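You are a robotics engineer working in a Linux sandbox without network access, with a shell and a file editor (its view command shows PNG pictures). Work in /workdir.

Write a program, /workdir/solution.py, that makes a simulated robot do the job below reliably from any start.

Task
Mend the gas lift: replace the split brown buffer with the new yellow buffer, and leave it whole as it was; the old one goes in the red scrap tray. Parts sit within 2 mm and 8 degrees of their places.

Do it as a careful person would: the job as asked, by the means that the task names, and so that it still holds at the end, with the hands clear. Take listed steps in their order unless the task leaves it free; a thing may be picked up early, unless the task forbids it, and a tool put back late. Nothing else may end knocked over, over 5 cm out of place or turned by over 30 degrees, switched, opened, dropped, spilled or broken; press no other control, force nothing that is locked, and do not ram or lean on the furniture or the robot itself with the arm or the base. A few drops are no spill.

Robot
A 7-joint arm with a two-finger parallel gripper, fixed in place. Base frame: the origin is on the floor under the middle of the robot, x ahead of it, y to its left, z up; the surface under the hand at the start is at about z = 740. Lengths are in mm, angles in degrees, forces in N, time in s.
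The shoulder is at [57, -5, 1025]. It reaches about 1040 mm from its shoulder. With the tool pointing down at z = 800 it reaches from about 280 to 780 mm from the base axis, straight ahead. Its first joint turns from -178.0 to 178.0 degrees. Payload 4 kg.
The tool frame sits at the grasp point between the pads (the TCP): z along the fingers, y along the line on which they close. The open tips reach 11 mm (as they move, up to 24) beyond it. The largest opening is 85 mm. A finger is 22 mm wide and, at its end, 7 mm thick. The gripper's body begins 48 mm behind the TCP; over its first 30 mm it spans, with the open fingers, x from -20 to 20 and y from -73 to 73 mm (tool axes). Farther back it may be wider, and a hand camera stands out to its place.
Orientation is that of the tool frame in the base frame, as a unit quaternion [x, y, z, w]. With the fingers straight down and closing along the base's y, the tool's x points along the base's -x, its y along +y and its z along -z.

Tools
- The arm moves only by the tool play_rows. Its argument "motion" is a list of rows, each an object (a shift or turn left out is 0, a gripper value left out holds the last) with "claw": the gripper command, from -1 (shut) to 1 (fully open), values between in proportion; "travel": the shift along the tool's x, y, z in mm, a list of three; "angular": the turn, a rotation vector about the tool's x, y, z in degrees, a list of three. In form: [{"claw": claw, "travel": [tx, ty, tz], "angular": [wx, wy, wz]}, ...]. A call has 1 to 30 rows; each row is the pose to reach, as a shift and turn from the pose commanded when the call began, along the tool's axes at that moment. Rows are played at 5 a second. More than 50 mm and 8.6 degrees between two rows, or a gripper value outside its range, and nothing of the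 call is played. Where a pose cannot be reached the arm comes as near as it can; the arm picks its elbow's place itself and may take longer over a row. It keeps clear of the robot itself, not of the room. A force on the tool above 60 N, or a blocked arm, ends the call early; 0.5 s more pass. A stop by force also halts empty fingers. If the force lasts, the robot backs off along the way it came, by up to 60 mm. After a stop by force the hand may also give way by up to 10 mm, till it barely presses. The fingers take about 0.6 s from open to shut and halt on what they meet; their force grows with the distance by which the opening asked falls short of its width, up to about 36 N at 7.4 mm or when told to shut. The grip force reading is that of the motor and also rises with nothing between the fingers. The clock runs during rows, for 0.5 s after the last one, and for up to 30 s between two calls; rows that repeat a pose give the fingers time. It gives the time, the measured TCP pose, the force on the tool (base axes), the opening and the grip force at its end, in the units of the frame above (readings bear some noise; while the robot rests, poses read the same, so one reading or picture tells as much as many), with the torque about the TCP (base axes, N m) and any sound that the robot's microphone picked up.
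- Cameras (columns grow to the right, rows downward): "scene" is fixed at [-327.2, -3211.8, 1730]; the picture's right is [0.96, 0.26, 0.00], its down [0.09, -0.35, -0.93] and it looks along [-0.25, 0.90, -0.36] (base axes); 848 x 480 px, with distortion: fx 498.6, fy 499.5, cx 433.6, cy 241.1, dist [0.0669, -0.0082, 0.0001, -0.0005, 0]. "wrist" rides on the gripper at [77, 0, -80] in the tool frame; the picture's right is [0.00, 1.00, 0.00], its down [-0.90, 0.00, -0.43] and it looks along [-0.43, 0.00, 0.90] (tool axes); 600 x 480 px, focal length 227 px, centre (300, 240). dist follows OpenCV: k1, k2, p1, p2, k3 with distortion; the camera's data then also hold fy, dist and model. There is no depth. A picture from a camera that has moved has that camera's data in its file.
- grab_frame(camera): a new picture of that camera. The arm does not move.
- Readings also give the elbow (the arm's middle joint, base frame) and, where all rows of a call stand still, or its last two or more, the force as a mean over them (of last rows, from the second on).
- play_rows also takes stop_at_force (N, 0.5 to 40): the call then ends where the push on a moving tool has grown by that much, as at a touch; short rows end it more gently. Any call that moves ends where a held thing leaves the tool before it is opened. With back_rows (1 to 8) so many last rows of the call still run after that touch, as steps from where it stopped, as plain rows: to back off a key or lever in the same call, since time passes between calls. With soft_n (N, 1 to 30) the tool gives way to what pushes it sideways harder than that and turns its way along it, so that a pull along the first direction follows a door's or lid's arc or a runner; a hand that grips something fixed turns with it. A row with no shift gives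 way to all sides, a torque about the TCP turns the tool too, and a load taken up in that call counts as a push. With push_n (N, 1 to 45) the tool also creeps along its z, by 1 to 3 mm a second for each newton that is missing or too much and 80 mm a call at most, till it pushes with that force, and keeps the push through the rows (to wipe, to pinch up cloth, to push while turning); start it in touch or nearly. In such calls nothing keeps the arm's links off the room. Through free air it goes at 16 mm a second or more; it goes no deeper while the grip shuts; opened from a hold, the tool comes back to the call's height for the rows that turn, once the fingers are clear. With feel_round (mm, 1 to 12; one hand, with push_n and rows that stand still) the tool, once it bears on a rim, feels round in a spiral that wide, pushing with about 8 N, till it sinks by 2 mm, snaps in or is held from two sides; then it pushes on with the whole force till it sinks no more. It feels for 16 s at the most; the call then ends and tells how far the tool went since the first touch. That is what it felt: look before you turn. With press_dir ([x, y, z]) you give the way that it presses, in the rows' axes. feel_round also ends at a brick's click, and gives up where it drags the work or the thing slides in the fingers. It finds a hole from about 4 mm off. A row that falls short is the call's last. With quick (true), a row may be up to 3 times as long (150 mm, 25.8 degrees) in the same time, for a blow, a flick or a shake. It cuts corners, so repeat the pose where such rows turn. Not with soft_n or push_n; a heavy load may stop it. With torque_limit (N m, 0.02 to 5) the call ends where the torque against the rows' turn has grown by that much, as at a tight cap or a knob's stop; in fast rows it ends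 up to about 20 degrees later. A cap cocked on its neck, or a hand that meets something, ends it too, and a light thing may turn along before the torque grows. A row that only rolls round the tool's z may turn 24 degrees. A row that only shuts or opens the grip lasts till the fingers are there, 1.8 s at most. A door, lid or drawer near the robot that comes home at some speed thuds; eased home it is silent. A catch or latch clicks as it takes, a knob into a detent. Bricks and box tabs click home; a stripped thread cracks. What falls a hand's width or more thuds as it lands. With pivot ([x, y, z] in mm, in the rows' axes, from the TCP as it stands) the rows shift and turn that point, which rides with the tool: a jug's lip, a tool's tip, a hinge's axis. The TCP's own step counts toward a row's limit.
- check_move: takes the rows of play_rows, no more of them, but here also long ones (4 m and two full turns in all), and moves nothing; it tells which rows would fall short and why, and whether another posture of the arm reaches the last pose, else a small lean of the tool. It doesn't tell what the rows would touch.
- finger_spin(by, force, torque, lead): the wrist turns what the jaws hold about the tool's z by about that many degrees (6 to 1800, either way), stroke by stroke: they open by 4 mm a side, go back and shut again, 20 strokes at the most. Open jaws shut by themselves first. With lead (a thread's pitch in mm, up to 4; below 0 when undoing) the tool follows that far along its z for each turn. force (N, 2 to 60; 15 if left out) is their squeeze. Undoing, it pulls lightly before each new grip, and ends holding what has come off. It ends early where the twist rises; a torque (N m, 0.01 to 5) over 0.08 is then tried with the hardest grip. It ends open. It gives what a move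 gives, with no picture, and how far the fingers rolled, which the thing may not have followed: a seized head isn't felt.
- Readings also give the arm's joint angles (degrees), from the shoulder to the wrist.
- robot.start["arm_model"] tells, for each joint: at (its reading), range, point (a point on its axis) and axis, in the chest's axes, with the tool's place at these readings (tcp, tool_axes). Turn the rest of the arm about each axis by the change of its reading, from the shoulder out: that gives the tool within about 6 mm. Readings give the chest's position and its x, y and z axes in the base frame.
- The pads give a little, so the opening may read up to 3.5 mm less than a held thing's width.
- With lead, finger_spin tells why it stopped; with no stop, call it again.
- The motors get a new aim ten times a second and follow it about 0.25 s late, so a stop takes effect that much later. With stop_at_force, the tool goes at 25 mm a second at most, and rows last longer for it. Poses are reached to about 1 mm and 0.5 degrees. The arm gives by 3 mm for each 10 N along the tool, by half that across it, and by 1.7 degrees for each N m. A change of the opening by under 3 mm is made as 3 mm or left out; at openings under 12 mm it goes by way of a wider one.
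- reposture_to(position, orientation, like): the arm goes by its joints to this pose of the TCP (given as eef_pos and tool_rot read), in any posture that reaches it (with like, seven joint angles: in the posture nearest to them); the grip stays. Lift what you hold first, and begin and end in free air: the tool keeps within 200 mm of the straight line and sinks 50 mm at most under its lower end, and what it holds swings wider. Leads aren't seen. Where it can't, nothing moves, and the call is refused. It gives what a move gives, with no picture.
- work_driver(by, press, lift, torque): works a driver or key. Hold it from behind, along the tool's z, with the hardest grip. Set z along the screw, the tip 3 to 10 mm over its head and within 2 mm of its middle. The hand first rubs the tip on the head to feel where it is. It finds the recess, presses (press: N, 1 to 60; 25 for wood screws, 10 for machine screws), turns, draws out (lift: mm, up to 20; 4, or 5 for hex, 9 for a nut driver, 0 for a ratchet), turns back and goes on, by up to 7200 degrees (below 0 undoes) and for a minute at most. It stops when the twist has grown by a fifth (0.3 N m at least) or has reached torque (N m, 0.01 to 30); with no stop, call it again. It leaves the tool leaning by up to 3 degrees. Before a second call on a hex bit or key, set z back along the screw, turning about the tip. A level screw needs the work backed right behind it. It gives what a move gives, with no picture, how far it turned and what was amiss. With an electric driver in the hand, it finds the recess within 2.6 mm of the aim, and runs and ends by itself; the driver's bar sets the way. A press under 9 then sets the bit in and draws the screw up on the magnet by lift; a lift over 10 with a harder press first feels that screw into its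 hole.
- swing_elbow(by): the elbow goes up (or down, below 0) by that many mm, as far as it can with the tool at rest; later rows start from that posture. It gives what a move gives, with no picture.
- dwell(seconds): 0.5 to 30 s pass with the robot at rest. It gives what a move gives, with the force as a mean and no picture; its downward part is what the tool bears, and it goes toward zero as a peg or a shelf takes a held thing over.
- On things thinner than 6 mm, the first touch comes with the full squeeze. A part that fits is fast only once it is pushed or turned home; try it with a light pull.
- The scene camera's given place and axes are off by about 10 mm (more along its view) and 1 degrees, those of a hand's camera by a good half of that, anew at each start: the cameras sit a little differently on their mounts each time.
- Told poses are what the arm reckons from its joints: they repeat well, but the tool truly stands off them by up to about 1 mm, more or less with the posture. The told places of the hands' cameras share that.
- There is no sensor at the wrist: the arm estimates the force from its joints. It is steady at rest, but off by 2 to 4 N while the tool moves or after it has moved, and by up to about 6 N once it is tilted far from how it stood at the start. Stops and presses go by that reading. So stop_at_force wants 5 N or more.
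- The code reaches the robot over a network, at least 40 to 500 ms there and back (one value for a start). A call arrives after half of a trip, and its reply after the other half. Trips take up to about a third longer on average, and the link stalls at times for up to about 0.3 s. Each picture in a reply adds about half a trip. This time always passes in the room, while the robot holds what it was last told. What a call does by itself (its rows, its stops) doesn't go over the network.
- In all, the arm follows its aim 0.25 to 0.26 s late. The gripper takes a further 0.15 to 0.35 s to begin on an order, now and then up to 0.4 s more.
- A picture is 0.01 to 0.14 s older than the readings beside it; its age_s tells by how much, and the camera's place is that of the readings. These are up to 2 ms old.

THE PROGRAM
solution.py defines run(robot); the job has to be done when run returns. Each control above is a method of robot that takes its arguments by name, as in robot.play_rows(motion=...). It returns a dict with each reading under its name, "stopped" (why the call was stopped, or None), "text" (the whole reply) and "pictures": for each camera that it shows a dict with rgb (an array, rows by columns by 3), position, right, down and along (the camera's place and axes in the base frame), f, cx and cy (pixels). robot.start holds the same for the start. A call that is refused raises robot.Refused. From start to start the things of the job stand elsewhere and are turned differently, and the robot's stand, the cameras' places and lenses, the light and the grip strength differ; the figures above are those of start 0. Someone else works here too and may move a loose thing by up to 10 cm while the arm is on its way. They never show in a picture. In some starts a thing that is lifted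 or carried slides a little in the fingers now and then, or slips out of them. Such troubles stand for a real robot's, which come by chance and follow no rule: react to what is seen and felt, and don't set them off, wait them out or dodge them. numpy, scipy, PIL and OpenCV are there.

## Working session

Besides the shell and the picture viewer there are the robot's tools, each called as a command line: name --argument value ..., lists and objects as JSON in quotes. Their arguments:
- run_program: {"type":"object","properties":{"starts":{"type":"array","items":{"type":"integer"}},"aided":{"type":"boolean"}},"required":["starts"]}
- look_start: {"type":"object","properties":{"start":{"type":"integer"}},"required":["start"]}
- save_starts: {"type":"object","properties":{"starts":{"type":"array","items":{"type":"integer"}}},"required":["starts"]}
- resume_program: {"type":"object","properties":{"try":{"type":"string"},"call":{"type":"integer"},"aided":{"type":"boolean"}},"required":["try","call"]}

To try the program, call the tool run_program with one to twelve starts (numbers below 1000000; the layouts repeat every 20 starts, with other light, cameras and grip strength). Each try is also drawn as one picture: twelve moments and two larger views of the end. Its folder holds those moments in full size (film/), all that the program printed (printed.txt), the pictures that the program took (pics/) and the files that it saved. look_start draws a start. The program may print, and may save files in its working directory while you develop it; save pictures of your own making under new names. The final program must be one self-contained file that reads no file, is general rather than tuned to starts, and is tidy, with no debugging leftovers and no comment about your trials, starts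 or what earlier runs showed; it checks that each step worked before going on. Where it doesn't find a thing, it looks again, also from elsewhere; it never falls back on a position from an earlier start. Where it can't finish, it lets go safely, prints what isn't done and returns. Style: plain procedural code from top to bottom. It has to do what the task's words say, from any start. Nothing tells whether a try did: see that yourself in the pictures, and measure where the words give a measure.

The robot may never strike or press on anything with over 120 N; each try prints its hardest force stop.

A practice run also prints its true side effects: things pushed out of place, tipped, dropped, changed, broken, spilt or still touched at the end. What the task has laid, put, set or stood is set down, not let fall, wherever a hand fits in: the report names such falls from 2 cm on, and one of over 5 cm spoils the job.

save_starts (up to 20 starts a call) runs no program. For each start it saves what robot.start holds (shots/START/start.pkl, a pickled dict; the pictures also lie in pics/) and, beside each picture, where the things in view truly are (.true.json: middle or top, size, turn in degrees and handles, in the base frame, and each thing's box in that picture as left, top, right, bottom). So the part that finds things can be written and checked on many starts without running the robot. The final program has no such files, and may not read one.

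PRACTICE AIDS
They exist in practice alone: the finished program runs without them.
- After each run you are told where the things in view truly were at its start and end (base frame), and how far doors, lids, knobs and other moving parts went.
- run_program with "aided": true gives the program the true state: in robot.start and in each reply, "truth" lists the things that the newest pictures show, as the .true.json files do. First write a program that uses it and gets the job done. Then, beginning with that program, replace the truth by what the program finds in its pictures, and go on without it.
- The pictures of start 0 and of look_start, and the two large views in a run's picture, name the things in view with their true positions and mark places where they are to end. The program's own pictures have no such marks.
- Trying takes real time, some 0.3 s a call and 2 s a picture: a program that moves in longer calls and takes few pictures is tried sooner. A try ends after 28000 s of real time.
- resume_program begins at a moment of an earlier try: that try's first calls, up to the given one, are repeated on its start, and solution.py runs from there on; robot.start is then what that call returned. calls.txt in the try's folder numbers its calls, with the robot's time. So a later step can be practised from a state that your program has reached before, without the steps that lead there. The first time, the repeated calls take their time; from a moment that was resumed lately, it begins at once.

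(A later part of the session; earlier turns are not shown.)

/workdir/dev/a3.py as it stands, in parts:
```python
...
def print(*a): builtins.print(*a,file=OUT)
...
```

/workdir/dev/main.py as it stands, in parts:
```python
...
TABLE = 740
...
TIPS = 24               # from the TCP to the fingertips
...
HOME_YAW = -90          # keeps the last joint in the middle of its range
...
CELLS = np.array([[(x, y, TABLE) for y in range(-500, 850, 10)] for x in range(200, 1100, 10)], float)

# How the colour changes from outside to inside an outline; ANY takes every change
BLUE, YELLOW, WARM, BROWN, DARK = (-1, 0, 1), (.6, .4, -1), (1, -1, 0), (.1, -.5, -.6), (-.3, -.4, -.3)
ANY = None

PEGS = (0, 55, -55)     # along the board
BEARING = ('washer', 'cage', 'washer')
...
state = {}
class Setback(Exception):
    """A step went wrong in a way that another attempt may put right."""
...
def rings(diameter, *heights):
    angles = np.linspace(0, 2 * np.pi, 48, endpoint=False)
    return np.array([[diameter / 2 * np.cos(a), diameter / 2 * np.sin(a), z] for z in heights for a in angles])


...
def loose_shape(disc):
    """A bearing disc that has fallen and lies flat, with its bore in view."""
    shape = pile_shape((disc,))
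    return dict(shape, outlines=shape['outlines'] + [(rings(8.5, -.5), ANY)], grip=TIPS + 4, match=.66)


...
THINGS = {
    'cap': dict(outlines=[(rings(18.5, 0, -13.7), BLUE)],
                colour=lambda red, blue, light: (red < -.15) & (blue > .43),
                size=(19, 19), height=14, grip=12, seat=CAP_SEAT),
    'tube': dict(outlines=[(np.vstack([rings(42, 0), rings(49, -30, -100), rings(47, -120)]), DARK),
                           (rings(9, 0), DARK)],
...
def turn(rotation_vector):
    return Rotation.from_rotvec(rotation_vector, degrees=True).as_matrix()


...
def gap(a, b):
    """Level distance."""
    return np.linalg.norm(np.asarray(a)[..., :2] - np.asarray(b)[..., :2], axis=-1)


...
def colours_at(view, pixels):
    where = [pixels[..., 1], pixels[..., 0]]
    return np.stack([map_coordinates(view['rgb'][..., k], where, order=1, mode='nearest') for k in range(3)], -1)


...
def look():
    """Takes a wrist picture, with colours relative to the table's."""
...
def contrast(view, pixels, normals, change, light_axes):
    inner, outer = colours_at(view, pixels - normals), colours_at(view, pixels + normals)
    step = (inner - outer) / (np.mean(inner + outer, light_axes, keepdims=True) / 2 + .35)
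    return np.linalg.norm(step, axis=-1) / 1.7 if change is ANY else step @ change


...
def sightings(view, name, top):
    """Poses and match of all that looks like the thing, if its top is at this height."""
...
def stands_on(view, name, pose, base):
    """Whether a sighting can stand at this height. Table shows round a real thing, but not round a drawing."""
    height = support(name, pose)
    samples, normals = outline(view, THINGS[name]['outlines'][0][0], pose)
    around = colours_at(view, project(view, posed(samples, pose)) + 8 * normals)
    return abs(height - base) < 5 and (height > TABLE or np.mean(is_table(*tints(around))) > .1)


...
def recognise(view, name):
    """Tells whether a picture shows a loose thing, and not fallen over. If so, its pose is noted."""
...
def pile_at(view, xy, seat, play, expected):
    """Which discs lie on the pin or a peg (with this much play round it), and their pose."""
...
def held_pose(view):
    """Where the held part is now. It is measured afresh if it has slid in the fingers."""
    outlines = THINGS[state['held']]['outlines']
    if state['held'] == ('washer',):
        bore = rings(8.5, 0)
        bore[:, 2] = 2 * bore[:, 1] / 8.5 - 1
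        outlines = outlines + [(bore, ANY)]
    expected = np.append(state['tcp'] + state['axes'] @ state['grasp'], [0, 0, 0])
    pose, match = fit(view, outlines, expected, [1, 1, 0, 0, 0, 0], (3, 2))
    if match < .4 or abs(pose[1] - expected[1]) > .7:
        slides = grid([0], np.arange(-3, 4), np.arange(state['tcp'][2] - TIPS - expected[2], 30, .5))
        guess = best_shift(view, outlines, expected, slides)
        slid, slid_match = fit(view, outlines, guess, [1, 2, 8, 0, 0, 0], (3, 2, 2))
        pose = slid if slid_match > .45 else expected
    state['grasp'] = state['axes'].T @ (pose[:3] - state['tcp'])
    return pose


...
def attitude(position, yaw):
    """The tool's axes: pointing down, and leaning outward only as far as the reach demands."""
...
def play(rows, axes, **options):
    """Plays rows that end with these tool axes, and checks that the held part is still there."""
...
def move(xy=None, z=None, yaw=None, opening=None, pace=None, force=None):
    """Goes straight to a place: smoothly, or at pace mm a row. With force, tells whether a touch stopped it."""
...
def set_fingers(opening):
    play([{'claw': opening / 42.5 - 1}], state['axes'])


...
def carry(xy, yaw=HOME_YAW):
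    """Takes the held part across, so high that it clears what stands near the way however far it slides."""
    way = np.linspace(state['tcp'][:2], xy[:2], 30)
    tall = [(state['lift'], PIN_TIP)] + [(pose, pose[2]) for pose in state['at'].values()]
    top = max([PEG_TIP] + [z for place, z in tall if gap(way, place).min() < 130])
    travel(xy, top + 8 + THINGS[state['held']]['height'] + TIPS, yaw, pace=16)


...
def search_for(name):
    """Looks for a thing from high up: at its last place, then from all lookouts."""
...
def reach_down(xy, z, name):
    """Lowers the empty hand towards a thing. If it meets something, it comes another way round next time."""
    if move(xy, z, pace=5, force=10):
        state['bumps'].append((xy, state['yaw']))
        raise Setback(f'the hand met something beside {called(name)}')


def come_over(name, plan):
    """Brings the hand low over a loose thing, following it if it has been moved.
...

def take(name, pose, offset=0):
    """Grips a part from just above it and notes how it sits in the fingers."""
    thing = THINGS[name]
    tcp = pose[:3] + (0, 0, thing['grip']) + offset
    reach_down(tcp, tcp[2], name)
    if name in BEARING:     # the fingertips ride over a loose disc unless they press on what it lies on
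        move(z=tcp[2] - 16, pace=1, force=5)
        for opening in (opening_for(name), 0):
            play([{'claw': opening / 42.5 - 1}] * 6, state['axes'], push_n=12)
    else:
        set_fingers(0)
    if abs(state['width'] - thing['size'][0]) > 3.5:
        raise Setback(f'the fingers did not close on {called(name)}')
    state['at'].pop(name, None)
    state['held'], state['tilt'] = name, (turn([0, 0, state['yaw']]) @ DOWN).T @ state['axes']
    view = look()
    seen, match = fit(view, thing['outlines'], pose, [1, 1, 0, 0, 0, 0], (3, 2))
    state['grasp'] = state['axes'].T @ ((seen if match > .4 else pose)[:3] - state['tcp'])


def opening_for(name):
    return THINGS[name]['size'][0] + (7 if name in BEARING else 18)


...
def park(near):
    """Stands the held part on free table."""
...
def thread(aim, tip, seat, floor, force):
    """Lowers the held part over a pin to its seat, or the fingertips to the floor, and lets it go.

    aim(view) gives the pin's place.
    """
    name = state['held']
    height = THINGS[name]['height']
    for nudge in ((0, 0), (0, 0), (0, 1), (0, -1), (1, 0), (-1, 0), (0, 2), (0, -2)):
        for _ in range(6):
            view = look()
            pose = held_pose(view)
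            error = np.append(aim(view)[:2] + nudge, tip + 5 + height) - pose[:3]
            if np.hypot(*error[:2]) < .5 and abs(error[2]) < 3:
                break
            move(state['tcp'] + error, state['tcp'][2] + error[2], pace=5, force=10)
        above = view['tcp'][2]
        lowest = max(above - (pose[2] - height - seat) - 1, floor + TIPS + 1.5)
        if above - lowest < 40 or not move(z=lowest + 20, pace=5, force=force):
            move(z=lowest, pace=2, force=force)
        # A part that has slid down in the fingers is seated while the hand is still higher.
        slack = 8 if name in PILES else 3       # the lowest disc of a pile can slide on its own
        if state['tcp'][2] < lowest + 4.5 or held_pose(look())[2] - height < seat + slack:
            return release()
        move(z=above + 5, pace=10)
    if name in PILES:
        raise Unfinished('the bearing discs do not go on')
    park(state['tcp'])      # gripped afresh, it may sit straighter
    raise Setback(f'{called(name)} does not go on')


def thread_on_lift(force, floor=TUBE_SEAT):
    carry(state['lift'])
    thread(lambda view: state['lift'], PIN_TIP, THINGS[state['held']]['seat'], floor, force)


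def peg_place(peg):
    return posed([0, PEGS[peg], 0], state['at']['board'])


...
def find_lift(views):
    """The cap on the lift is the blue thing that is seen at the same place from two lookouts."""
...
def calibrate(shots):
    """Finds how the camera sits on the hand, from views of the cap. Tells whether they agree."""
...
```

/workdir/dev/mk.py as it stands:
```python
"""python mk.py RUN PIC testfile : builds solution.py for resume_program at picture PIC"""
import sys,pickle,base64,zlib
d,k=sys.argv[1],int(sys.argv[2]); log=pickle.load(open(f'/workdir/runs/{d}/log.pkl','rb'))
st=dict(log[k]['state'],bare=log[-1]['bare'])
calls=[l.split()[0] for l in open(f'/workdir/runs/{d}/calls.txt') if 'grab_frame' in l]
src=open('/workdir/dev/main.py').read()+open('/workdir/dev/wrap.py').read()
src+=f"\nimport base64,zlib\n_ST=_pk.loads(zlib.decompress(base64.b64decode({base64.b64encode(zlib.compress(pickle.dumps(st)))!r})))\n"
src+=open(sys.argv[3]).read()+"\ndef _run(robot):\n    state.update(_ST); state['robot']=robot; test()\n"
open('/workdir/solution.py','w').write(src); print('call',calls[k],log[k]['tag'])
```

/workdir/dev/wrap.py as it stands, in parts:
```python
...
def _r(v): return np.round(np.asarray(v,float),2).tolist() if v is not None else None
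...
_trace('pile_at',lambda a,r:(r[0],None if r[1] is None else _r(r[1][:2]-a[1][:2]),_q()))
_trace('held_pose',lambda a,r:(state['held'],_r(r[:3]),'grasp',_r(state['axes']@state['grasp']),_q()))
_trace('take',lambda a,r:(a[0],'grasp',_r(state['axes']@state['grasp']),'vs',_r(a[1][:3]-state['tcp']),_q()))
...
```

```bash
cd /workdir; cat > /tmp/off.py <<'E'
import sys,glob,json,numpy as np
from PIL import Image
sys.path.insert(0,'/workdir/dev')
import main as m
from main import state
def load(run,i):
    f=f'/workdir/runs/{run}/pics/{i:03d}_wrist'
    j=json.load(open(f+'.json')); j['rgb']=np.asarray(Image.open(f+'.png').convert('RGB')); return j
class R:
    def grab_frame(s,camera): return {'pictures':{'wrist':s.pic}}
r=R()
def view(run,i):
    r.pic=j=load(run,i)
    C=np.array([j['right'],j['down'],j['along']],float).T
    Ct=np.array([[0,1,0],[-.901,0,-.434],[-.434,0,.901]]).T
    state['axes']=m.Rotation.from_matrix(C@Ct.T).as_matrix(); state['tcp']=np.array(j['position'])-state['axes']@[77,0,-80]
    return m.look()
def setup(run):
    state.clear(); state.update({'robot':r,'mount':np.zeros(6),'bare':np.zeros(m.CELLS.shape[:2],bool),'at':{},'tilt':np.eye(3),'held':None,'on pegs':[()]*3})
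    ids=[int(f[-13:-10]) for f in sorted(glob.glob(f'/workdir/runs/{run}/pics/*_wrist.png'))][1:11]
    V=[view(run,i) for i in ids]; shots=m.find_lift(V[:4]); cap=shots[0][1]
    for v in V[4:]: shots.append((v,[p for p,_ in m.sightings(v,'cap',cap[2]) if m.gap(p,cap)<35][0]))
    m.calibrate(shots); state.pop('tcp from camera')
    any(m.recognise(v,'board') for v in V)
Q=[]; f0=m.fit
def fit(*a,**k):
    x=f0(*a,**k); Q.append(round(float(x[1]),2)); return x
m.fit=fit
def q():
    x=Q[:]; Q.clear(); return x
if __name__=='__main__':
    run='062_start95004'; setup(run); print(state['lift'],state['mount'].round(2))
    for i in (268,274,278): v=view(run,i); m.recognise(v,'board')
    q(); d,pose=m.pile_at(v,m.peg_place(0),m.PEG_SEAT,2,('washer',)); print('peg',d,pose.round(1),m.peg_place(0).round(1),q())
    v=view(run,281); seen,match=m.fit(v,m.THINGS[d]['outlines'],pose,[1,1,0,0,0,0],(3,2)); print('take',q())
    state['held']=d; state['grasp']=state['axes'].T@((seen if match>.4 else pose)[:3]-state['tcp'])
    for i in (285,287,289,291):
        v=view(run,i); p=m.held_pose(v); print(i,(p[:3]-state['tcp']).round(1),q())
    v=view(run,298); print(m.pile_at(v,state['lift'],m.BEARING_SEAT,.5,m.BEARING)[0],q())
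    run='058_start90303'; setup(run); q(); state['held']=('washer','cage'); v=view(run,189); state['grasp']=np.array([0,0,9.5])
    for i in (189,193,196,204,207,214,222,246,278):
        v=view(run,i); p=m.held_pose(v); print(i,(p[:3]-state['tcp']).round(1),'bottom',round(p[2]-6.5-740,1),q())
E
python /tmp/off.py
```

```text
[705.32728128  48.74404158] [  1.04  -2.5  -13.46  -0.57   0.32   0.1 ]
peg ('washer',) [683.1 270.2 768.5   0.    0.    0. ] [682.4 269.3 754. ] [0.5, 0.22, 0.3, 0.27, 0.36]
take [0.52]
285 [ -1.3  -2.5 -11.3] [0.26, 0.46]
287 [ -1.3 -13.2 -31.5] [0.37, 0.5]
289 [ -1.1  -5.1 -14.5] [0.37, 0.47]
291 [ -1.1  -5.2 -14.5] [0.42]
('washer', 'cage') [0.63, 0.76, 0.59, 0.57, 0.74]
189 [  0.3  -1.7 -10.7] bottom 24.9 [0.75, 0.79]
193 [  0.2  -1.3 -10.7] bottom 205.3 [0.71]
196 [  0.2  -1.3 -10.7] bottom 187.7 [0.68]
204 [  0.2  -1.3 -10.7] bottom 187.8 [0.67]
207 [  0.2  -1.1 -10.7] bottom 163.7 [0.55]
214 [  0.2  -1.1 -10.7] bottom 164.0 [0.58]
222 [  0.2  -1.1 -10.7] bottom 163.7 [0.54]
246 [  0.2  -1.2 -10.7] bottom 184.7 [0.69]
278 [  0.2  -1.2 -10.7] bottom 179.5 [0.67]
```

```bash
cd /workdir; for f in $(grep -l "> take ('washer'\|> take ('cage'\|did not close on the washer$" runs/*/log.txt); do echo "== $f"; grep -E "> take \('(washer|cage)'|!!|TEST" $f | cut -c1-100 | uniq -c | head -12; done | tail -60; ls dev
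```

```text
== runs/025_start11/log.txt
      1 TEST DROP tube
      1 !! Setback tube slipped out of the fingers
      1    > take ('washer', 'grasp', [-0.51, -0.17, -20.9], 'vs', [-0.55, -1.07, -20.9], [0.68])
      1 !! Setback washer slipped out of the fingers
== runs/025_start2/log.txt
      1 !! Setback tube slipped out of the fingers
      1 TEST DROP tube
      1 !! Setback tube slipped out of the fingers
      1 !! Setback new buffer slipped out of the fingers
      1    > take ('washer', 'grasp', [-0.08, -0.37, -22.72], 'vs', [-1.07, -0.74, -22.72], [0.89])
      1 !! Setback washer slipped out of the fingers
      2 !! Setback the fingers did not close on washer
      1    > take ('washer', 'grasp', [0.04, -0.18, -22.6], 'vs', [-1.69, -0.85, -22.6], [0.93])
== runs/028_start109/log.txt
      1    > take ('cage', 'grasp', [-3.05, -0.78, -22.05], 'vs', [-3.05, -0.78, -22.05], [0.27])
      1 !! Setback cage does not go on
      1    > take ('cage', 'grasp', [-0.2, -0.41, -19.97], 'vs', [-1.32, -0.03, -19.97], [0.93])
      1    > take ('washer', 'grasp', [-0.37, -0.36, -21.74], 'vs', [-1.04, -0.16, -21.74], [0.68])
      1 !! Setback washer slipped out of the fingers
      1    > take ('washer', 'grasp', [-0.27, -0.41, -21.7], 'vs', [-0.54, -0.46, -21.7], [0.68])
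      1 !! Setback washer slipped out of the fingers
      1    > take ('washer', 'grasp', [-0.38, -0.33, -21.73], 'vs', [-2.4, -0.87, -21.73], [0.66])
a1.py
a2.py
a3.py
a4.py
anom.py
check.py
e1.py
e2.py
e3.py
e4.py
e5.py
e6.py
e7.py
ld.py
lib.py
main.py
main_v1.py
main_v2.py
main_v3.py
main_v4.py
main_v5.py
mk.py
mont.py
ov.py
rp.py
summ.py
t1.py
t10.py
t11.py
t12.py
t2.py
t3.py
t4.py
t5.py
t6.py
t7.py
t8.py
t9.py
tr.py
v.py
vis.py
wrap.py
x1.py
x2.py
x3.py
y1.py
y10.py
y2.py
y3.py
y4.py
y5.py
y6.py
y7.py
y8.py
y9.py
z1.py
z2.py
z3.py
z4.py
z4a.py
z5.py
z6.py
z6a.py
```

```bash
cd /workdir; python - <<'E'
s=open('dev/main.py').read()
def rep(a,b):
    global s
    assert s.count(a)==1,a
    s=s.replace(a,b)
rep('''    """Where the held part is now. It is measured afresh if it has slid in the fingers."""''',
    '''    """Where the held part is now, and its match. It is measured afresh if it has slid in the fingers."""''')
rep("""        slid, slid_match = fit(view, outlines, guess, [1, 2, 8, 0, 0, 0], (3, 2, 2))
        pose = slid if slid_match > .45 else expected
    state['grasp'] = state['axes'].T @ (pose[:3] - state['tcp'])
    return pose
""","""        slid, match = fit(view, outlines, guess, [1, 2, 8, 0, 0, 0], (3, 2, 2))
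        pose = slid if match > .45 else expected
    state['grasp'] = state['axes'].T @ (pose[:3] - state['tcp'])
    return pose, match
""")
rep("            pose = held_pose(view)\n","            pose, _ = held_pose(view)\n")
rep("held_pose(look())[2] - height < seat + slack","held_pose(look())[0][2] - height < seat + slack")
rep("""    carry(state['lift'])
    thread(lambda""","""    carry(state['lift'])
    if state['held'] == ('washer',) and held_pose(look())[1] < .6:
        state['held'] = 'washer'
        park(state['lift'])     # let go on the table, it lies flat
        raise Setback('the washer was aslant in the fingers')
    thread(lambda""")
open('dev/main.py','w').write(s)
w=open('dev/wrap.py').read().replace("(state['held'],_r(r[:3]),'grasp'","(state['held'],_r(r[0][:3]),'grasp'")
open('dev/wrap.py','w').write(w)
E
cat > /tmp/t_flat.py <<'E'

_hp0=held_pose
def held_pose(view):
    p,m=_hp0(view)
    return p,(0 if _sys._getframe(1).f_code.co_name=='thread_on_lift' else m)
_LAST='put_tube_back'
E
cat dev/main.py dev/wrap.py /tmp/t_flat.py > solution.py; awk 'length>120' dev/main.py | wc -l
```

```text
0
```

run_program --starts '[96000,96104,96206,96312,96417]' --aided true

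```text
start 96000: the program ran to its end; ended at 419 s after 251 calls; force stops 0; side effects: none; picture: runs/063_start96000/film.png
truly, at the start (base frame, mm): outer tube middle [556.0, 50.0, 852.0], turned -90.0 degrees; retaining cap middle [556.0, 50.0, 920.0], turned -90.0 degrees; scrap top [647.0, -199.0, 744.0], turned 33.0 degrees
truly, at the end (base frame, mm): yellow buffer middle [556.0, 50.0, 861.0], turned 49.0 degrees; bearing washer middle [439.0, -82.0, 741.0], turned -94.0 degrees; outer tube middle [380.0, 281.0, 800.0], turned -93.0 degrees; split brown buffer middle [647.0, -199.0, 755.0], turned -65.0 degrees; scrap top [647.0, -199.0, 744.0], turned 33.0 degrees; red scrap tray middle [647.0, -199.0, 757.0], turned 33.0 degrees
!! Setback the washer does not stand where it was put
!! Unfinished the washer does not stay in sight
Stopped because the washer does not stay in sight. Not done: put bearing back,  stop, put cap back, press cap home.

start 96104: the program ran to its end; ended at 904 s after 426 calls; force stops 0; side effects: none; picture: runs/063_start96104/film.png
truly, at the start (base frame, mm): yellow buffer middle [683.0, -45.0, 751.0], turned -165.0 degrees; outer tube middle [706.0, 50.0, 852.0], turned -90.0 degrees; retaining cap middle [706.0, 50.0, 920.0], turned -90.0 degrees; scrap top [917.0, -81.0, 744.0], turned -75.0 degrees
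truly, at the end (base frame, mm): 
!! Setback the new buffer slipped out of the fingers
!! Setback the washer was aslant in the fingers
!! Setback the washer slipped out of the fingers
!! Setback the washer slipped out of the fingers
!! Setback the washer slipped out of the fingers
!! Setback the washer slipped out of the fingers
!! Setback the washer slipped out of the fingers
!! Setback the washer slipped out of the fingers
!! Setback the washer slipped out of the fingers
!! Unfinished the washer slipped out of the fingers
Stopped because the washer slipped out of the fingers. Not done: put bearing back,  stop, put cap back, press cap home.

start 96206: the program ran to its end; ended at 398 s after 262 calls; force stops 0; side effects: none; picture: runs/063_start96206/film.png
truly, at the start (base frame, mm): yellow buffer middle [664.0, 7.0, 751.0], turned 73.0 degrees; outer tube middle [656.0, 150.0, 852.0], turned -90.0 degrees; retaining cap middle [656.0, 150.0, 920.0], turned -90.0 degrees; scrap top [611.0, -151.0, 744.0], turned 15.0 degrees; red scrap tray middle [611.0, -151.0, 757.0], turned 15.0 degrees
truly, at the end (base frame, mm): bearing washer middle [540.0, 20.0, 741.0], turned -91.0 degrees; outer tube middle [481.0, 361.0, 800.0], turned -90.0 degrees; split brown buffer middle [612.0, -151.0, 755.0], turned -80.0 degrees; scrap top [611.0, -151.0, 744.0], turned 15.0 degrees; red scrap tray middle [611.0, -151.0, 757.0], turned 15.0 degrees
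!! Setback the washer does not stand where it was put
!! Unfinished the washer does not stay in sight
Stopped because the washer does not stay in sight. Not done: put bearing back,  stop, put cap back, press cap home.

start 96312: the program ran to its end; ended at 438 s after 267 calls; force stops 0; side effects: none; picture: runs/063_start96312/film.png
truly, at the start (base frame, mm): yellow buffer middle [436.0, -110.0, 751.0], turned -142.0 degrees; outer tube middle [556.0, 0.0, 852.0], turned -90.0 degrees; retaining cap middle [556.0, 0.0, 920.0], turned -90.0 degrees; scrap top [605.0, -158.0, 744.0], turned 106.0 degrees; red scrap tray middle [605.0, -158.0, 757.0], turned 106.0 degrees
truly, at the end (base frame, mm): yellow buffer middle [555.0, 0.0, 861.0], turned -141.0 degrees; bearing washer middle [556.0, 0.0, 901.0], turned -70.0 degrees; ball cage middle [556.0, 0.0, 904.0], turned -82.0 degrees; bearing washer middle [556.0, 0.0, 908.0], turned -80.0 degrees; outer tube middle [381.0, 221.0, 800.0], turned -90.0 degrees; retaining cap middle [401.0, 20.0, 747.0], turned -90.0 degrees; split brown buffer middle [607.0, -158.0, 755.0], turned -160.0 degrees; scrap top [605.0, -158.0, 744.0], turned 106.0 degrees; red scrap tray middle [605.0, -158.0, 757.0], turned 106.0 degrees; parking board middle [526.0, 220.0, 759.0], turned -90.0 degrees; leaflet middle [795.0, 172.0, 873.0], turned -91.0 degrees
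!! Setback the washer was aslant in the fingers
!! Unfinished test ends
Stopped because test ends. Not done:  stop, put cap back, press cap home.

start 96417: the program ran to its end; ended at 460 s after 264 calls; force stops 0; side effects: none; picture: runs/063_start96417/film.png
truly, at the start (base frame, mm): yellow buffer middle [697.0, -70.0, 751.0], turned 121.0 degrees; outer tube middle [606.0, 100.0, 852.0], turned -90.0 degrees; retaining cap middle [606.0, 100.0, 920.0], turned -90.0 degrees; scrap top [571.0, -84.0, 744.0], turned 66.0 degrees
truly, at the end (base frame, mm): bearing washer middle [419.0, -20.0, 741.0], turned -89.0 degrees; outer tube middle [420.0, 320.0, 800.0], turned -90.0 degrees; split brown buffer middle [569.0, -83.0, 755.0], turned -30.0 degrees; scrap top [571.0, -84.0, 744.0], turned 66.0 degrees; red scrap tray middle [571.0, -84.0, 757.0], turned 66.0 degrees
!! Setback the washer does not stand where it was put
!! Unfinished the washer does not stay in sight
Stopped because the washer does not stay in sight. Not done: put bearing back,  stop, put cap back, press cap home.
```

```bash
cd /workdir/runs; for r in 063_start96000 063_start96206 063_start96417; do echo == $r; grep -E "recognise \('washer'" $r/log.txt | cut -c17-120 | head -6; done; echo; n=$(grep -n 'aslant' 063_start96104/log.txt | head -1 | cut -d: -f1); tail -n +$n 063_start96104/log.txt | grep -E "take|slipped|carry" | cut -c1-150 | sed 's/put_bearing_back\///' | head -24; n=$(grep -n 'aslant' 063_start96312/log.txt | head -1 | cut -d: -f1); echo; tail -n +$n 063_start96312/log.txt | grep -E "take|slipped|carry" | cut -c1-150 | sed 's/put_bearing_back\///' | head -10
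python - <<'E'
import pickle,cv2,numpy as np
from PIL import Image, ImageDraw
W=Image.new('RGB',(5*280,2*260)); 
for n,r in enumerate(['96000','96206','96417','96104','96312']):
    log=pickle.load(open(f'063_start{r}/log.pkl','rb'))
    k=[k for k,e in enumerate(log) if e['tag'].endswith('thread_on_lift/park')][0]
    k2=[j for j,e in enumerate(log) if j>k and ('fetch/take' in e['tag'] if n>2 else 'fetch/come_over' in e['tag'])][0]
    for m,j in enumerate((k,k2)):
        im=Image.fromarray(cv2.imdecode(log[j]['pic']['rgb'],1)).crop((244,200,356,304)).resize((280,260),Image.LANCZOS)
        ImageDraw.Draw(im).text((4,4),f"{r} {j} {log[j]['tag'][-20:]}",fill=(255,255,0)); W.paste(im,(n*280,m*260))
W.save('/tmp/m.png')
E
```

```text
== 063_start96000
'washer', False, [439.55, -82.1, 742.5, 0.0, 0.0, 0.0], [0.66, 0.21, 0.24, 0.24, 0.62, 0.18, 0.27, 0.23]
'washer', False, [439.55, -82.1, 742.5, 0.0, 0.0, 0.0], [0.21, 0.29, 0.43, 0.39, 0.51, 0.19, 0.38, 0.41]
'washer', np.True_, [439.54, -80.41, 742.5, 0.0, 0.0, 0.0], [0.39, 0.27, 0.82, 0.3, 0.28, 0.38, 0.4, 0.3
'washer', False, [439.54, -80.41, 742.5, 0.0, 0.0, 0.0], [0.21, 0.38, 0.09, 0.39, 0.52, 0.23, 0.18, 0.37
'washer', np.True_, [439.67, -80.45, 742.5, 0.0, 0.0, 0.0], [0.39, 0.26, 0.27, 0.7, 0.31, 0.41, 0.25, 0.
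'washer', False, [439.67, -80.45, 742.5, 0.0, 0.0, 0.0], [0.16, 0.44, 0.09, 0.39, 0.55, 0.25, 0.22, 0.42
== 063_start96206
'washer', False, [539.15, 19.41, 742.5, 0.0, 0.0, 0.0], [0.64, 0.64, 0.34])
'washer', False, [539.15, 19.41, 742.5, 0.0, 0.0, 0.0], [0.61, 0.19, 0.19, 0.32, 0.31, 0.62, 0.18, 0.19]
'washer', False, None, [0.47, 0.4, 0.5, 0.32])
'washer', np.True_, [540.79, 20.31, 742.5, 0.0, 0.0, 0.0], [0.7, 0.23, 0.3, 0.69, 0.21, 0.29])
'washer', False, [540.79, 20.31, 742.5, 0.0, 0.0, 0.0], [0.61, 0.17, 0.23, 0.32, 0.29, 0.62, 0.14, 0.18]
'washer', False, None, [0.54, 0.34, 0.54, 0.38])
== 063_start96417
'washer', False, [418.83, -21.14, 742.5, 0.0, 0.0, 0.0], [0.64, 0.64, 0.61])
'washer', False, [418.83, -21.14, 742.5, 0.0, 0.0, 0.0], [0.51, 0.51, 0.22, 0.28, 0.38, 0.53, 0.24, 0.2]
'washer', False, None, [0.57, 0.28, 0.25, 0.34, 0.56, 0.27, 0.25, 0.39])
'washer', np.True_, [419.5, -19.72, 742.5, 0.0, 0.0, 0.0], [0.35, 0.91, 0.33, 0.35, 0.89, 0.33, 0.26])
'washer', np.True_, [419.78, -19.56, 742.5, 0.0, 0.0, 0.0], [0.72])
'washer', False, [419.78, -19.56, 742.5, 0.0, 0.0, 0.0], [0.61, 0.61, 0.15, 0.59, 0.2])

  fetch_discs/fetch/take/reach_down/move 551.1 [618.9, -99.9, 770.4] F [0.3, 0.9, 0.1] w 30.8 g 0.0  
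  fetch_discs/fetch/take/move 554.3 [618.4, -99.7, 763.5] F [0.8, 0.6, 1.3] w 30.8 g 0.1 stopped in row 12: the force on the tool cha
  fetch_discs/fetch/take 556.3 [619.1, -99.6, 763.1] F [-3.2, 1.0, 12.6] w 31.5 g 2.2  
  fetch_discs/fetch/take 558.8 [620.4, -100.0, 763.9] F [0.0, 0.2, 12.1] w 24.1 g 23.9  
PIC 76 fetch_discs/fetch/take
   > take ('washer', 'grasp', [-0.16, -0.91, -21.43], 'vs', [-1.57, -0.52, -21.43], [0.57])
  thread_on_lift/carry/travel/move 560.6 [619.0, -99.9, 786.1] F [0.0, 0.8, -1.5] w 0.0 g 2.7 stopped in row 3: the held thing left t
!! Setback the washer slipped out of the fingers
  fetch_discs/fetch/take/reach_down/move 587.7 [624.4, -100.1, 770.6] F [0.4, 1.3, 0.5] w 30.8 g 0.0  
  fetch_discs/fetch/take/move 591.1 [624.8, -100.5, 763.3] F [0.4, 0.9, 0.6] w 30.8 g 0.1 stopped in row 13: the force on the tool ch
  fetch_discs/fetch/take 593.2 [625.4, -100.3, 763.5] F [-2.4, 0.7, 11.6] w 31.1 g 1.5  
  fetch_discs/fetch/take 595.9 [625.0, -100.4, 764.0] F [-3.0, 1.0, 11.8] w 24.1 g 22.8  
PIC 80 fetch_discs/fetch/take
   > take ('washer', 'grasp', [-0.06, -0.45, -21.39], 'vs', [-0.5, 0.03, -21.39], [0.66])
  thread_on_lift/carry/travel/move 597.9 [624.9, -100.0, 800.8] F [0.4, 2.5, -1.0] w 0.0 g 19.3 stopped in row 4: the held thing left
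!! Setback the washer slipped out of the fingers
  fetch_discs/fetch/take/reach_down/move 622.5 [623.5, -100.8, 770.5] F [0.3, 2.0, 1.1] w 31.5 g 0.0  
  fetch_discs/fetch/take/move 626.0 [623.8, -101.2, 763.3] F [-0.5, 1.1, 1.6] w 31.5 g 0.1 stopped in row 14: the force on the tool c
  fetch_discs/fetch/take 628.1 [624.1, -101.1, 763.1] F [-2.3, 1.3, 12.3] w 31.8 g 0.8  
  fetch_discs/fetch/take 630.8 [623.9, -100.9, 764.1] F [-4.0, 1.8, 11.9] w 24.1 g 23.3  
PIC 84 fetch_discs/fetch/take
   > take ('washer', 'grasp', [-0.21, -0.34, -21.42], 'vs', [-0.03, -0.07, -21.42], [0.62])
  thread_on_lift/carry/travel/move 632.8 [623.8, -101.1, 805.7] F [0.5, 1.7, -1.7] w 0.0 g 14.5 stopped in row 4: the held thing left
!! Setback the washer slipped out of the fingers

  fetch_discs/fetch/take/reach_down/move 410.6 [418.6, -99.3, 770.3] F [-0.3, 0.3, 1.8] w 31.6 g 0.0  
  fetch_discs/fetch/take/move 413.5 [419.3, -99.6, 763.5] F [-0.3, 0.5, 2.6] w 31.6 g 0.1 stopped in row 11: the force on the tool ch
  fetch_discs/fetch/take 415.3 [419.5, -99.6, 763.4] F [-0.6, 0.5, 11.2] w 31.9 g 0.9  
  fetch_discs/fetch/take 417.8 [419.9, -99.5, 764.0] F [-1.2, -0.2, 11.0] w 24.0 g 33.6  
PIC 77 fetch_discs/fetch/take
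   > take ('washer', 'grasp', [-0.1, -0.03, -21.63], 'vs', [-1.42, 0.19, -21.63], [0.49])
  thread_on_lift/carry/travel/move 421.4 [419.2, -99.8, 954.3] F [-0.7, -0.8, 0.2] w 24.0 g 34.1  
  thread_on_lift/carry/travel/move 424.3 [557.0, -0.0, 958.1] F [-0.1, -1.0, 2.4] w 24.0 g 33.6  
```

View /tmp/m.png

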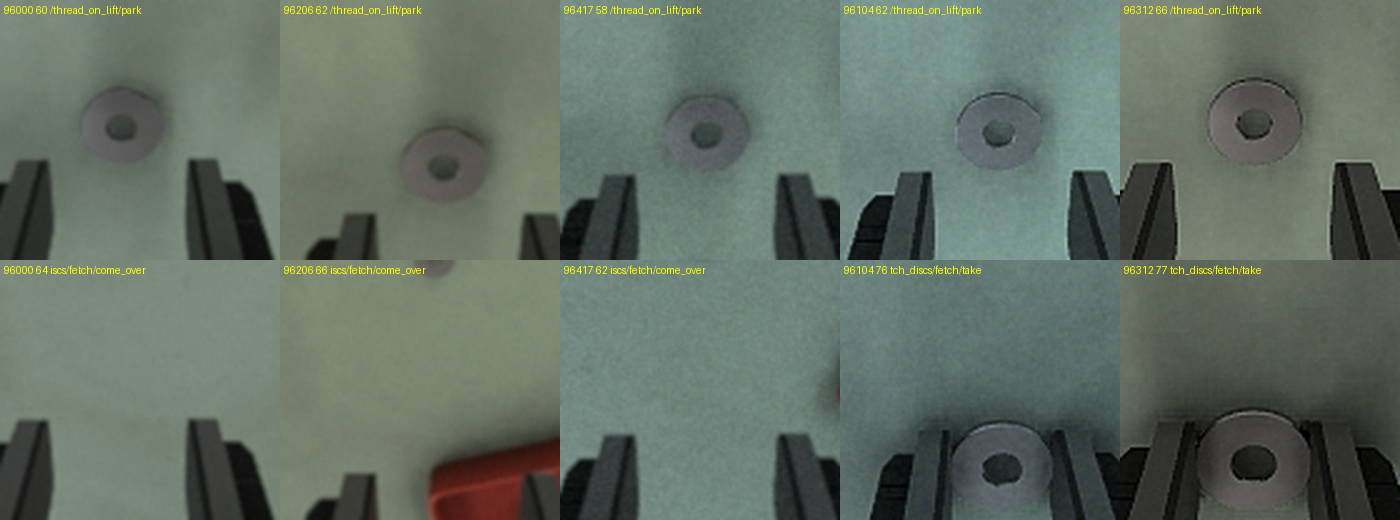

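```bash
cd /workdir; grep -l "push_n" dev/t*.py dev/x*.py dev/y*.py dev/z*.py 2>/dev/null | while read f; do echo "== $f"; cut -c1-200 $f | head -24; done | head -70; for d in $(grep -l "^  test .*held thing left" runs/*/log.txt | head -8); do echo "-- $d"; head -c 700 $(dirname $d)/printed.txt; done
```

```text
== dev/x1.py
def test():
    for rep in range(2):
      for op,push,shut in ((30,3,0),(30,7,0),(30,14,0),(42,7,0),(30,3,20),(30,7,20),(30,14,20),(30,0,20)):
        name='washer'; set_fingers(op)
        v=look()
        if not recognise(v,name): search_for(name); come_over(name,lambda p:(p[:3],p[2]+45,state['yaw']))
        pose=state['at'][name]
        move(pose,pose[2]+TIPS+5,pace=8); 
        move(z=pose[2]+TIPS-12,pace=1,force=5); z0=state['tcp'][2]
        opt={'push_n':push} if push else {'stop_at_force':40}
        if push: play([{'claw':op/42.5-1}]*6,state['axes'],**opt)
        z1=state['tcp'][2]; r=play([{'claw':shut/42.5-1}]*6,state['axes'],**opt); z2=state['tcp'][2]; w=state['width']
        t=[(o['centre'],o['tilt']) for o in state['robot'].grab_frame(camera='wrist')['truth'] if 'washer' in o['name'] and o['centre'][2]<800]
        r2=state['robot'].play_rows(motion=[{'travel':[0,0,-8*i]} for i in range(1,4)]); state['tcp']=np.array(r2['eef_pos'],float)
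        t2=[(o['centre'][2],o['tilt']) for o in state['robot'].grab_frame(camera='wrist')['truth'] if 'washer' in o['name'] and o['centre'][2]<800]
        print(op,push,shut,'z',z0,z1,z2,'F',r['wrist_force'][2],'w',w,r2['gripper_width'],r['eef_pos'][:2],t,t2)
        if t2 and t2[0][0]>750: move(z=z2+1,pace=3)
        set_fingers(42); move(z=pose[2]+45)
-- runs/026_start7/log.txt
30 0 z 763.7 763.7 766.0 F 2.3 w 0.0 0.0 [0]
30 0.8 z 763.5 764.7 766.4 F 4.6 w 0.0 0.0 [0]
30 1.6 z 763.6 764.7 766.4 F 2.8 w 0.0 0.0 [0]
42 1.7 z 762.3 763.3 766.4 F 1.5 w 0.0 0.0 [0]
30 0 z 763.5 763.5 766.5 F 1.9 w 0.0 0.0 [0]
30 0.8 z 763.7 764.6 766.6 F 2.9 w 0.0 0.0 [0]
30 1.6 z 763.5 764.8 766.3 F 4.2 w 0.0 0.0 [0]
42 1.7 z 762.3 763.4 766.5 F 1.6 w 0.0 0.0 [0]
!! Unfinished the arm was stopped: stopped in row 1: the force on the tool passed its limit at 60 N (the readings are from after the stop); the commanded pose is now the measured one
Traceback (most recent call last):
  File "solution.py", line 1055, in run
    try: _run(_Robot(robot))
         ~~~~^^^^^^^^^^^^^^^
  File "solu-- runs/027_start7/log.txt
30 3 0 z 763.6 763.6 766.9 F 1.4 w 0.0 0.0 [529.5, 235.8] [([543.0, 237.0, 741.0], 0)] [(741.0, 0)]
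30 7 0 z 763.7 763.6 764.2 F 7.0 w 23.7 23.7 [544.4, 236.9] [([544.0, 238.0, 741.0], 0)] [(763.0, 0)]
30 14 0 z 763.5 763.4 764.4 F 14.0 w 23.7 23.7 [544.8, 237.5] [([545.0, 238.0, 741.0], 0)] [(758.0, 0)]
42 7 0 z 762.2 762.1 764.2 F 8.2 w 23.7 23.7 [545.5, 236.8] [([546.0, 237.0, 741.0], 0)] [(761.0, 0)]
30 3 20 z 763.3 763.3 766.4 F 1.2 w 20.4 20.4 [545.9, 237.2] [([550.0, 237.0, 741.0], 0)] [(741.0, 0)]
30 7 20 z 763.6 763.5 764.1 F 5.8 w 23.7 18.1 [550.3, 237.1] [([550.0, 238.0, 741.0], 0)] [(741.0, 0)]
30 14 20 z 763.5 763.3 763.8 F 14.3 w 23.2 23.2 [554.3, 237.9] [([554.0, 238.0, 741.0]
```

```bash
cd /workdir; cat > /tmp/hue.py <<'E'
import sys,pickle,cv2,numpy as np
sys.path.insert(0,'/workdir/dev')
import main as m
from main import state
c0=m.contrast
def contrast(view,pixels,normals,change,light_axes):
    if np.ndim(change)<2: return c0(view,pixels,normals,change,light_axes)
    inner,outer=m.colours_at(view,pixels-normals),m.colours_at(view,pixels+normals)
    step=(inner-outer)/(np.mean(inner+outer,light_axes,keepdims=True)/2+.35)
    return np.linalg.norm(step@change,axis=-1)
m.contrast=contrast
class R:
    def grab_frame(s,camera): return {'pictures':{'wrist':s.pic}}
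r=R()
truth={'96000':(439,-82),'96206':(540,20),'96417':(419,-20)}
base=m.THINGS['washer']['outlines']
for gain in (0,1,2,3):
    M=np.eye(3)/1.7+gain*(np.eye(3)-1/3)
    m.THINGS['washer']['outlines']=[(p,M) for p,_ in base]
    T=[];F=[]
    for run,xy in truth.items():
        log=pickle.load(open(f'runs/063_start{run}/log.pkl','rb'))
        k0=[k for k,e in enumerate(log) if e['tag'].endswith('thread_on_lift/park')][0]
        for e in log[k0:]:
            state.clear(); state.update(e['state']); state['robot']=r; state['bare']=log[-1]['bare'].copy()
            r.pic=dict(e['pic'],rgb=cv2.imdecode(e['pic']['rgb'],1)); v=m.look()
            for b in (m.TABLE,m.BOARD_TOP):
                for p,q in m.sightings(v,'washer',b+2.5):
                    if not m.stands_on(v,'washer',p,b): continue
                    (T if m.gap(p,xy)<4 else F).append((round(float(q),2),run,p[:2].round().tolist()))
    T.sort();F.sort(reverse=True); print(gain,'true',len(T),[t[0] for t in T[:8]],np.median([t[0] for t in T]),'false',len(F),F[:3])
E
python /tmp/hue.py
```

```text
0 true 54 [0.39, 0.42, 0.48, 0.48, 0.5, 0.51, 0.51, 0.51] 0.645 false 110 [(0.43, '96206', [674.0, 28.0]), (0.42, '96417', [819.0, -509.0]), (0.41, '96000', [551.0, -57.0])]
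1 true 54 [0.43, 0.5, 0.57, 0.59, 0.59, 0.6, 0.63, 0.63] 0.71 false 109 [(0.45, '96000', [551.0, -57.0]), (0.44, '96206', [779.0, -32.0]), (0.43, '96417', [475.0, 156.0])]
2 true 54 [0.47, 0.56, 0.63, 0.68, 0.68, 0.69, 0.69, 0.7] 0.825 false 110 [(0.52, '96206', [779.0, -32.0]), (0.44, '96417', [687.0, 110.0]), (0.44, '96417', [231.0, -311.0])]
3 true 53 [0.6, 0.72, 0.74, 0.75, 0.76, 0.76, 0.77, 0.78] 0.93 false 113 [(0.57, '96206', [779.0, -32.0]), (0.53, '96417', [476.0, 156.0]), (0.49, '96417', [695.0, -62.0])]
```

```bash
cd /workdir; python - <<'E'
s=open('dev/main.py').read()
def rep(a,b):
    global s
    assert s.count(a)==1,a
    s=s.replace(a,b)
rep("""# How the colour changes from outside to inside an outline; ANY takes every change
""","""# How the colour changes from outside to inside an outline; ANY takes every change, HUE also a faint one of hue
""")
rep("ANY = None\n","ANY = np.eye(3) / 1.7\nHUE = ANY + 3 * (np.eye(3) - 1 / 3)\n")
rep("return np.linalg.norm(step, axis=-1) / 1.7 if change is ANY else step @ change","return np.linalg.norm(step @ change, axis=-1) if np.ndim(change) == 2 else step @ change")
rep("""    return dict(shape, outlines=shape['outlines'] + [(rings(8.5, -.5), ANY)], grip=TIPS + 4, match=.66)
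""","""    outlines = [(shape['outlines'][0][0], HUE), *shape['outlines'][1:], (rings(8.5, -.5), HUE)]
    return dict(shape, outlines=outlines, grip=TIPS + 4, match=.66)
""")
open('dev/main.py','w').write(s)
E
cut -c1-60,95-150 runs/027_start7/printed.txt | head -17
cat > /tmp/x4.py <<'E'
def test():
    R=state['robot']; name='washer'
    def truth(): return [o['centre'][2] for o in R.grab_frame(camera='wrist')['truth'] if 'washer' in o['name'] and o['centre'][2]<850]
    for tilt,push,op,hold in ((0,12,31,6),(0,7,31,6),(0,20,31,6),(0,30,31,6),(0,40,31,6),(0,20,28,12),(0,20,42,12),(4,12,31,6),(10,12,31,6),(25,12,31,6),(45,12,31,6),(10,25,31,6),(25,25,31,6)):
        state['tilt']=np.eye(3); set_fingers(42); move(z=TABLE+60)
        if not recognise(look(),name): search_for(name); come_over(name,lambda p:(p[:3],p[2]+45,HOME_YAW))
        pose=state['at'][name]; move(pose,TABLE+60); recognise(look(),name); pose=state['at'][name]
        state['tilt']=turn([0,tilt,0]); A=attitude(pose[:3],HOME_YAW)
        low=min(([x,0,TIPS] for x in ((-11,11) if tilt else (0,))),key=lambda p:(A@p)[2]); off=A@low
        tcp=np.append(pose[:2],TABLE+6)-off
        move(tcp,tcp[2]+20,HOME_YAW,opening=op); move(tcp,tcp[2],pace=5); move(z=tcp[2]-16,pace=1,force=5); z0=state['tcp'][2]
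        d=(state['axes'].T@[0,0,-1]).tolist()
        try:
            play([{'claw':op/42.5-1}]*6,state['axes'],push_n=push,press_dir=d); z1=state['tcp'][2]
            r=play([{'claw':-1}]*hold,state['axes'],push_n=push,press_dir=d); z2=state['tcp'][2]; w=state['width']
            out=[]
            for up in (6,40):
                r2=R.play_rows(motion=[{'travel':(-np.array(d)*up*i/5).tolist()} for i in range(1,6)]); state['tcp']=np.array(r2['eef_pos'],float); out.append((r2['gripper_width'],truth()))
            print(tilt,push,op,hold,'z',np.round([z0,z1,z2]+off[2]-TABLE,1),'F',r['wrist_force'][2],'w',w,'g',r['grip_force'],out)
            if r2['gripper_width']>15: move(z=z2+2,pace=3)
        except Exception as e: print(tilt,push,'exc',str(e)[:60])
        set_fingers(42); move(z=TABLE+60)
E
python dev/mk.py 063_start96104 62 /tmp/x4.py
```

```text
30 3 0 z 763.6 763.6 766.9 F 1.4 w 0.0 0.0 [529.5, 235.8] [(, 0)]
30 7 0 z 763.7 763.6 764.2 F 7.0 w 23.7 23.7 [544.4, 236.9] .0, 0)]
30 14 0 z 763.5 763.4 764.4 F 14.0 w 23.7 23.7 [544.8, 237.558.0, 0)]
42 7 0 z 762.2 762.1 764.2 F 8.2 w 23.7 23.7 [545.5, 236.8] .0, 0)]
30 3 20 z 763.3 763.3 766.4 F 1.2 w 20.4 20.4 [545.9, 237.2]1.0, 0)]
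30 7 20 z 763.6 763.5 764.1 F 5.8 w 23.7 18.1 [550.3, 237.1]1.0, 0)]
30 14 20 z 763.5 763.3 763.8 F 14.3 w 23.2 23.2 [554.3, 237.758.0, 0)]
30 0 20 z 763.3 763.3 766.6 F 0.3 w 20.0 20.0 [554.3, 237.8]1.0, 0)]
30 3 0 z 763.6 763.5 768.5 F -0.3 w 0.0 0.0 [552.1, 238.8] [0, 0)]
30 7 0 z 763.6 763.5 763.8 F 7.3 w 23.2 23.2 [573.8, 239.8] .0, 0)]
30 14 0 z 763.7 763.5 763.8 F 15.3 w 23.2 23.2 [573.7, 240.157.0, 0)]
42 7 0 z 762.5 762.3 763.9 F 6.7 w 0.0 0.0 [575.1, 238.9] [(, 0)]
30 3 20 z 763.8 763.8 766.8 F 1.4 w 19.6 19.6 [597.3, 241.8]1.0, 0)]
30 7 20 z 763.6 763.5 763.9 F 6.7 w 23.2 23.2 [594.1, 242.6]1.0, 0)]
30 14 20 z 763.9 763.6 764.0 F 12.7 w 23.2 23.2 [594.8, 242.758.0, 1)]
30 0 20 z 763.9 763.9 766.2 F 4.5 w 20.4 20.4 [595.3, 241.3]1.0, 0)]
call 224 put_bearing_back/thread_on_lift/park
```

resume_program --try "063_start96104" --call 224 --aided true

```text
start 96104: the program ran to its end; ended at 801 s after 214 calls; force stops 1, the hardest at 60 N; side effects: none; picture: runs/064_start96104/film.png
truly, at the start (base frame, mm): yellow buffer middle [683.0, -45.0, 751.0], turned -165.0 degrees; outer tube middle [706.0, 50.0, 852.0], turned -90.0 degrees; retaining cap middle [706.0, 50.0, 920.0], turned -90.0 degrees; scrap top [917.0, -81.0, 744.0], turned -75.0 degrees
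truly, at the end (base frame, mm): bearing washer middle [686.0, -108.0, 741.0], turned 55.0 degrees; outer tube middle [521.0, 280.0, 800.0], turned -90.0 degrees; retaining cap middle [539.0, 67.0, 747.0], turned -9.0 degrees; red scrap tray middle [918.0, -82.0, 757.0], turned -75.0 degrees; parking board middle [676.0, 270.0, 759.0], turned -90.0 degrees
0 12 31 6 z [-0.5 -0.7  0. ] F 12.2 w 24.1 g 23.0 [(24.1, []), (5.6, [])]
0 7 31 6 z [-0.7 -0.8  0. ] F 7.1 w 24.1 g 25.0 [(0.0, []), (0.0, [])]
0 20 31 6 z [-0.6 -0.1  0.1] F 21.2 w 24.1 g 24.1 [(24.1, []), (13.3, [])]
0 30 31 6 z [-0.7 -0.9 -0.2] F 29.1 w 24.1 g 24.3 [(24.1, []), (13.3, [])]
0 40 31 6 z [-0.8 -0.6  0. ] F 39.0 w 24.1 g 23.8 [(24.1, []), (24.1, [])]
0 20 28 12 z [-0.4 -0.1  2.1] F 23.3 w 0.0 g 15.0 [(0.0, []), (0.0, [])]
0 20 42 12 z [-1.9 -2.3  2. ] F 19.9 w 0.0 g 14.9 [(0.0, []), (0.0, [])]
4 12 31 6 z [-0.6 -0.6 -0. ] F 11.5 w 23.4 g 25.0 [(23.4, []), (0.0, [])]
10 12 31 6 z [-0.5 -0.7 -0. ] F 11.9 w 23.1 g 24.5 [(23.1, []), (23.1, [])]
25 12 31 6 z [-0.5 -0.6  0.2] F 11.7 w 24.1 g 24.8 [(24.1, []), (24.1, [])]
45 12 31 6 z [-0.3 -0.7 -0. ] F 13.1 w 24.1 g 24.9 [(24.1, []), (24.1, [])]
10 25 31 6 z [-0.3 -1.1 -0.1] F 23.8 w 23.4 g 23.1 [(23.4, []), (23.4, [])]
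25 25 31 6 z [-0.5 -0.6 -0.2] F 24.2 w 23.4 g 23.8 [(23.4, []), (23.4, [])]
```

```bash
cd /workdir; python - <<'E'
s=open('dev/main.py').read()
def rep(a,b):
    global s
    assert s.count(a)==1,a
    s=s.replace(a,b)
rep("""    reach_down(tcp, tcp[2], name)
    if name in BEARING:     # the fingertips ride over a loose disc unless they press on what it lies on
        move(z=tcp[2] - 16, pace=1, force=5)
        for opening in (opening_for(name), 0):
            play([{'claw': opening / 42.5 - 1}] * 6, state['axes'], push_n=12)
    else:
        set_fingers(0)
""","""    if name in BEARING:
        pinch_flat(name, tcp)
    else:
        reach_down(tcp, tcp[2], name)
        set_fingers(0)
""")
rep('''def take(name, pose, offset=0):
''','''def pinch_flat(name, tcp):
    """Shuts the fingers on a loose disc. Only their corners hold it, and only if they press on what it lies on."""
    state['tilt'] = turn([0, 25, 0])        # this brings the corners right under the TCP
    move()
    reach_down(tcp, tcp[2], name)
    move(z=tcp[2] - 16, pace=1, force=5)
    for opening in (opening_for(name), 0):
        play([{'claw': opening / 42.5 - 1}] * 6, state['axes'], push_n=15, press_dir=(-state['axes'][2]).tolist())


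def take(name, pose, offset=0):
''')
rep("outlines=outlines, grip=TIPS + 4, match=.66)","outlines=outlines, grip=TIPS + 7, match=.66)")
open('dev/main.py','w').write(s)
E
cat dev/main.py dev/wrap.py /tmp/t_flat.py > solution.py; awk 'length>120' dev/main.py | wc -l
```

```text
0
```

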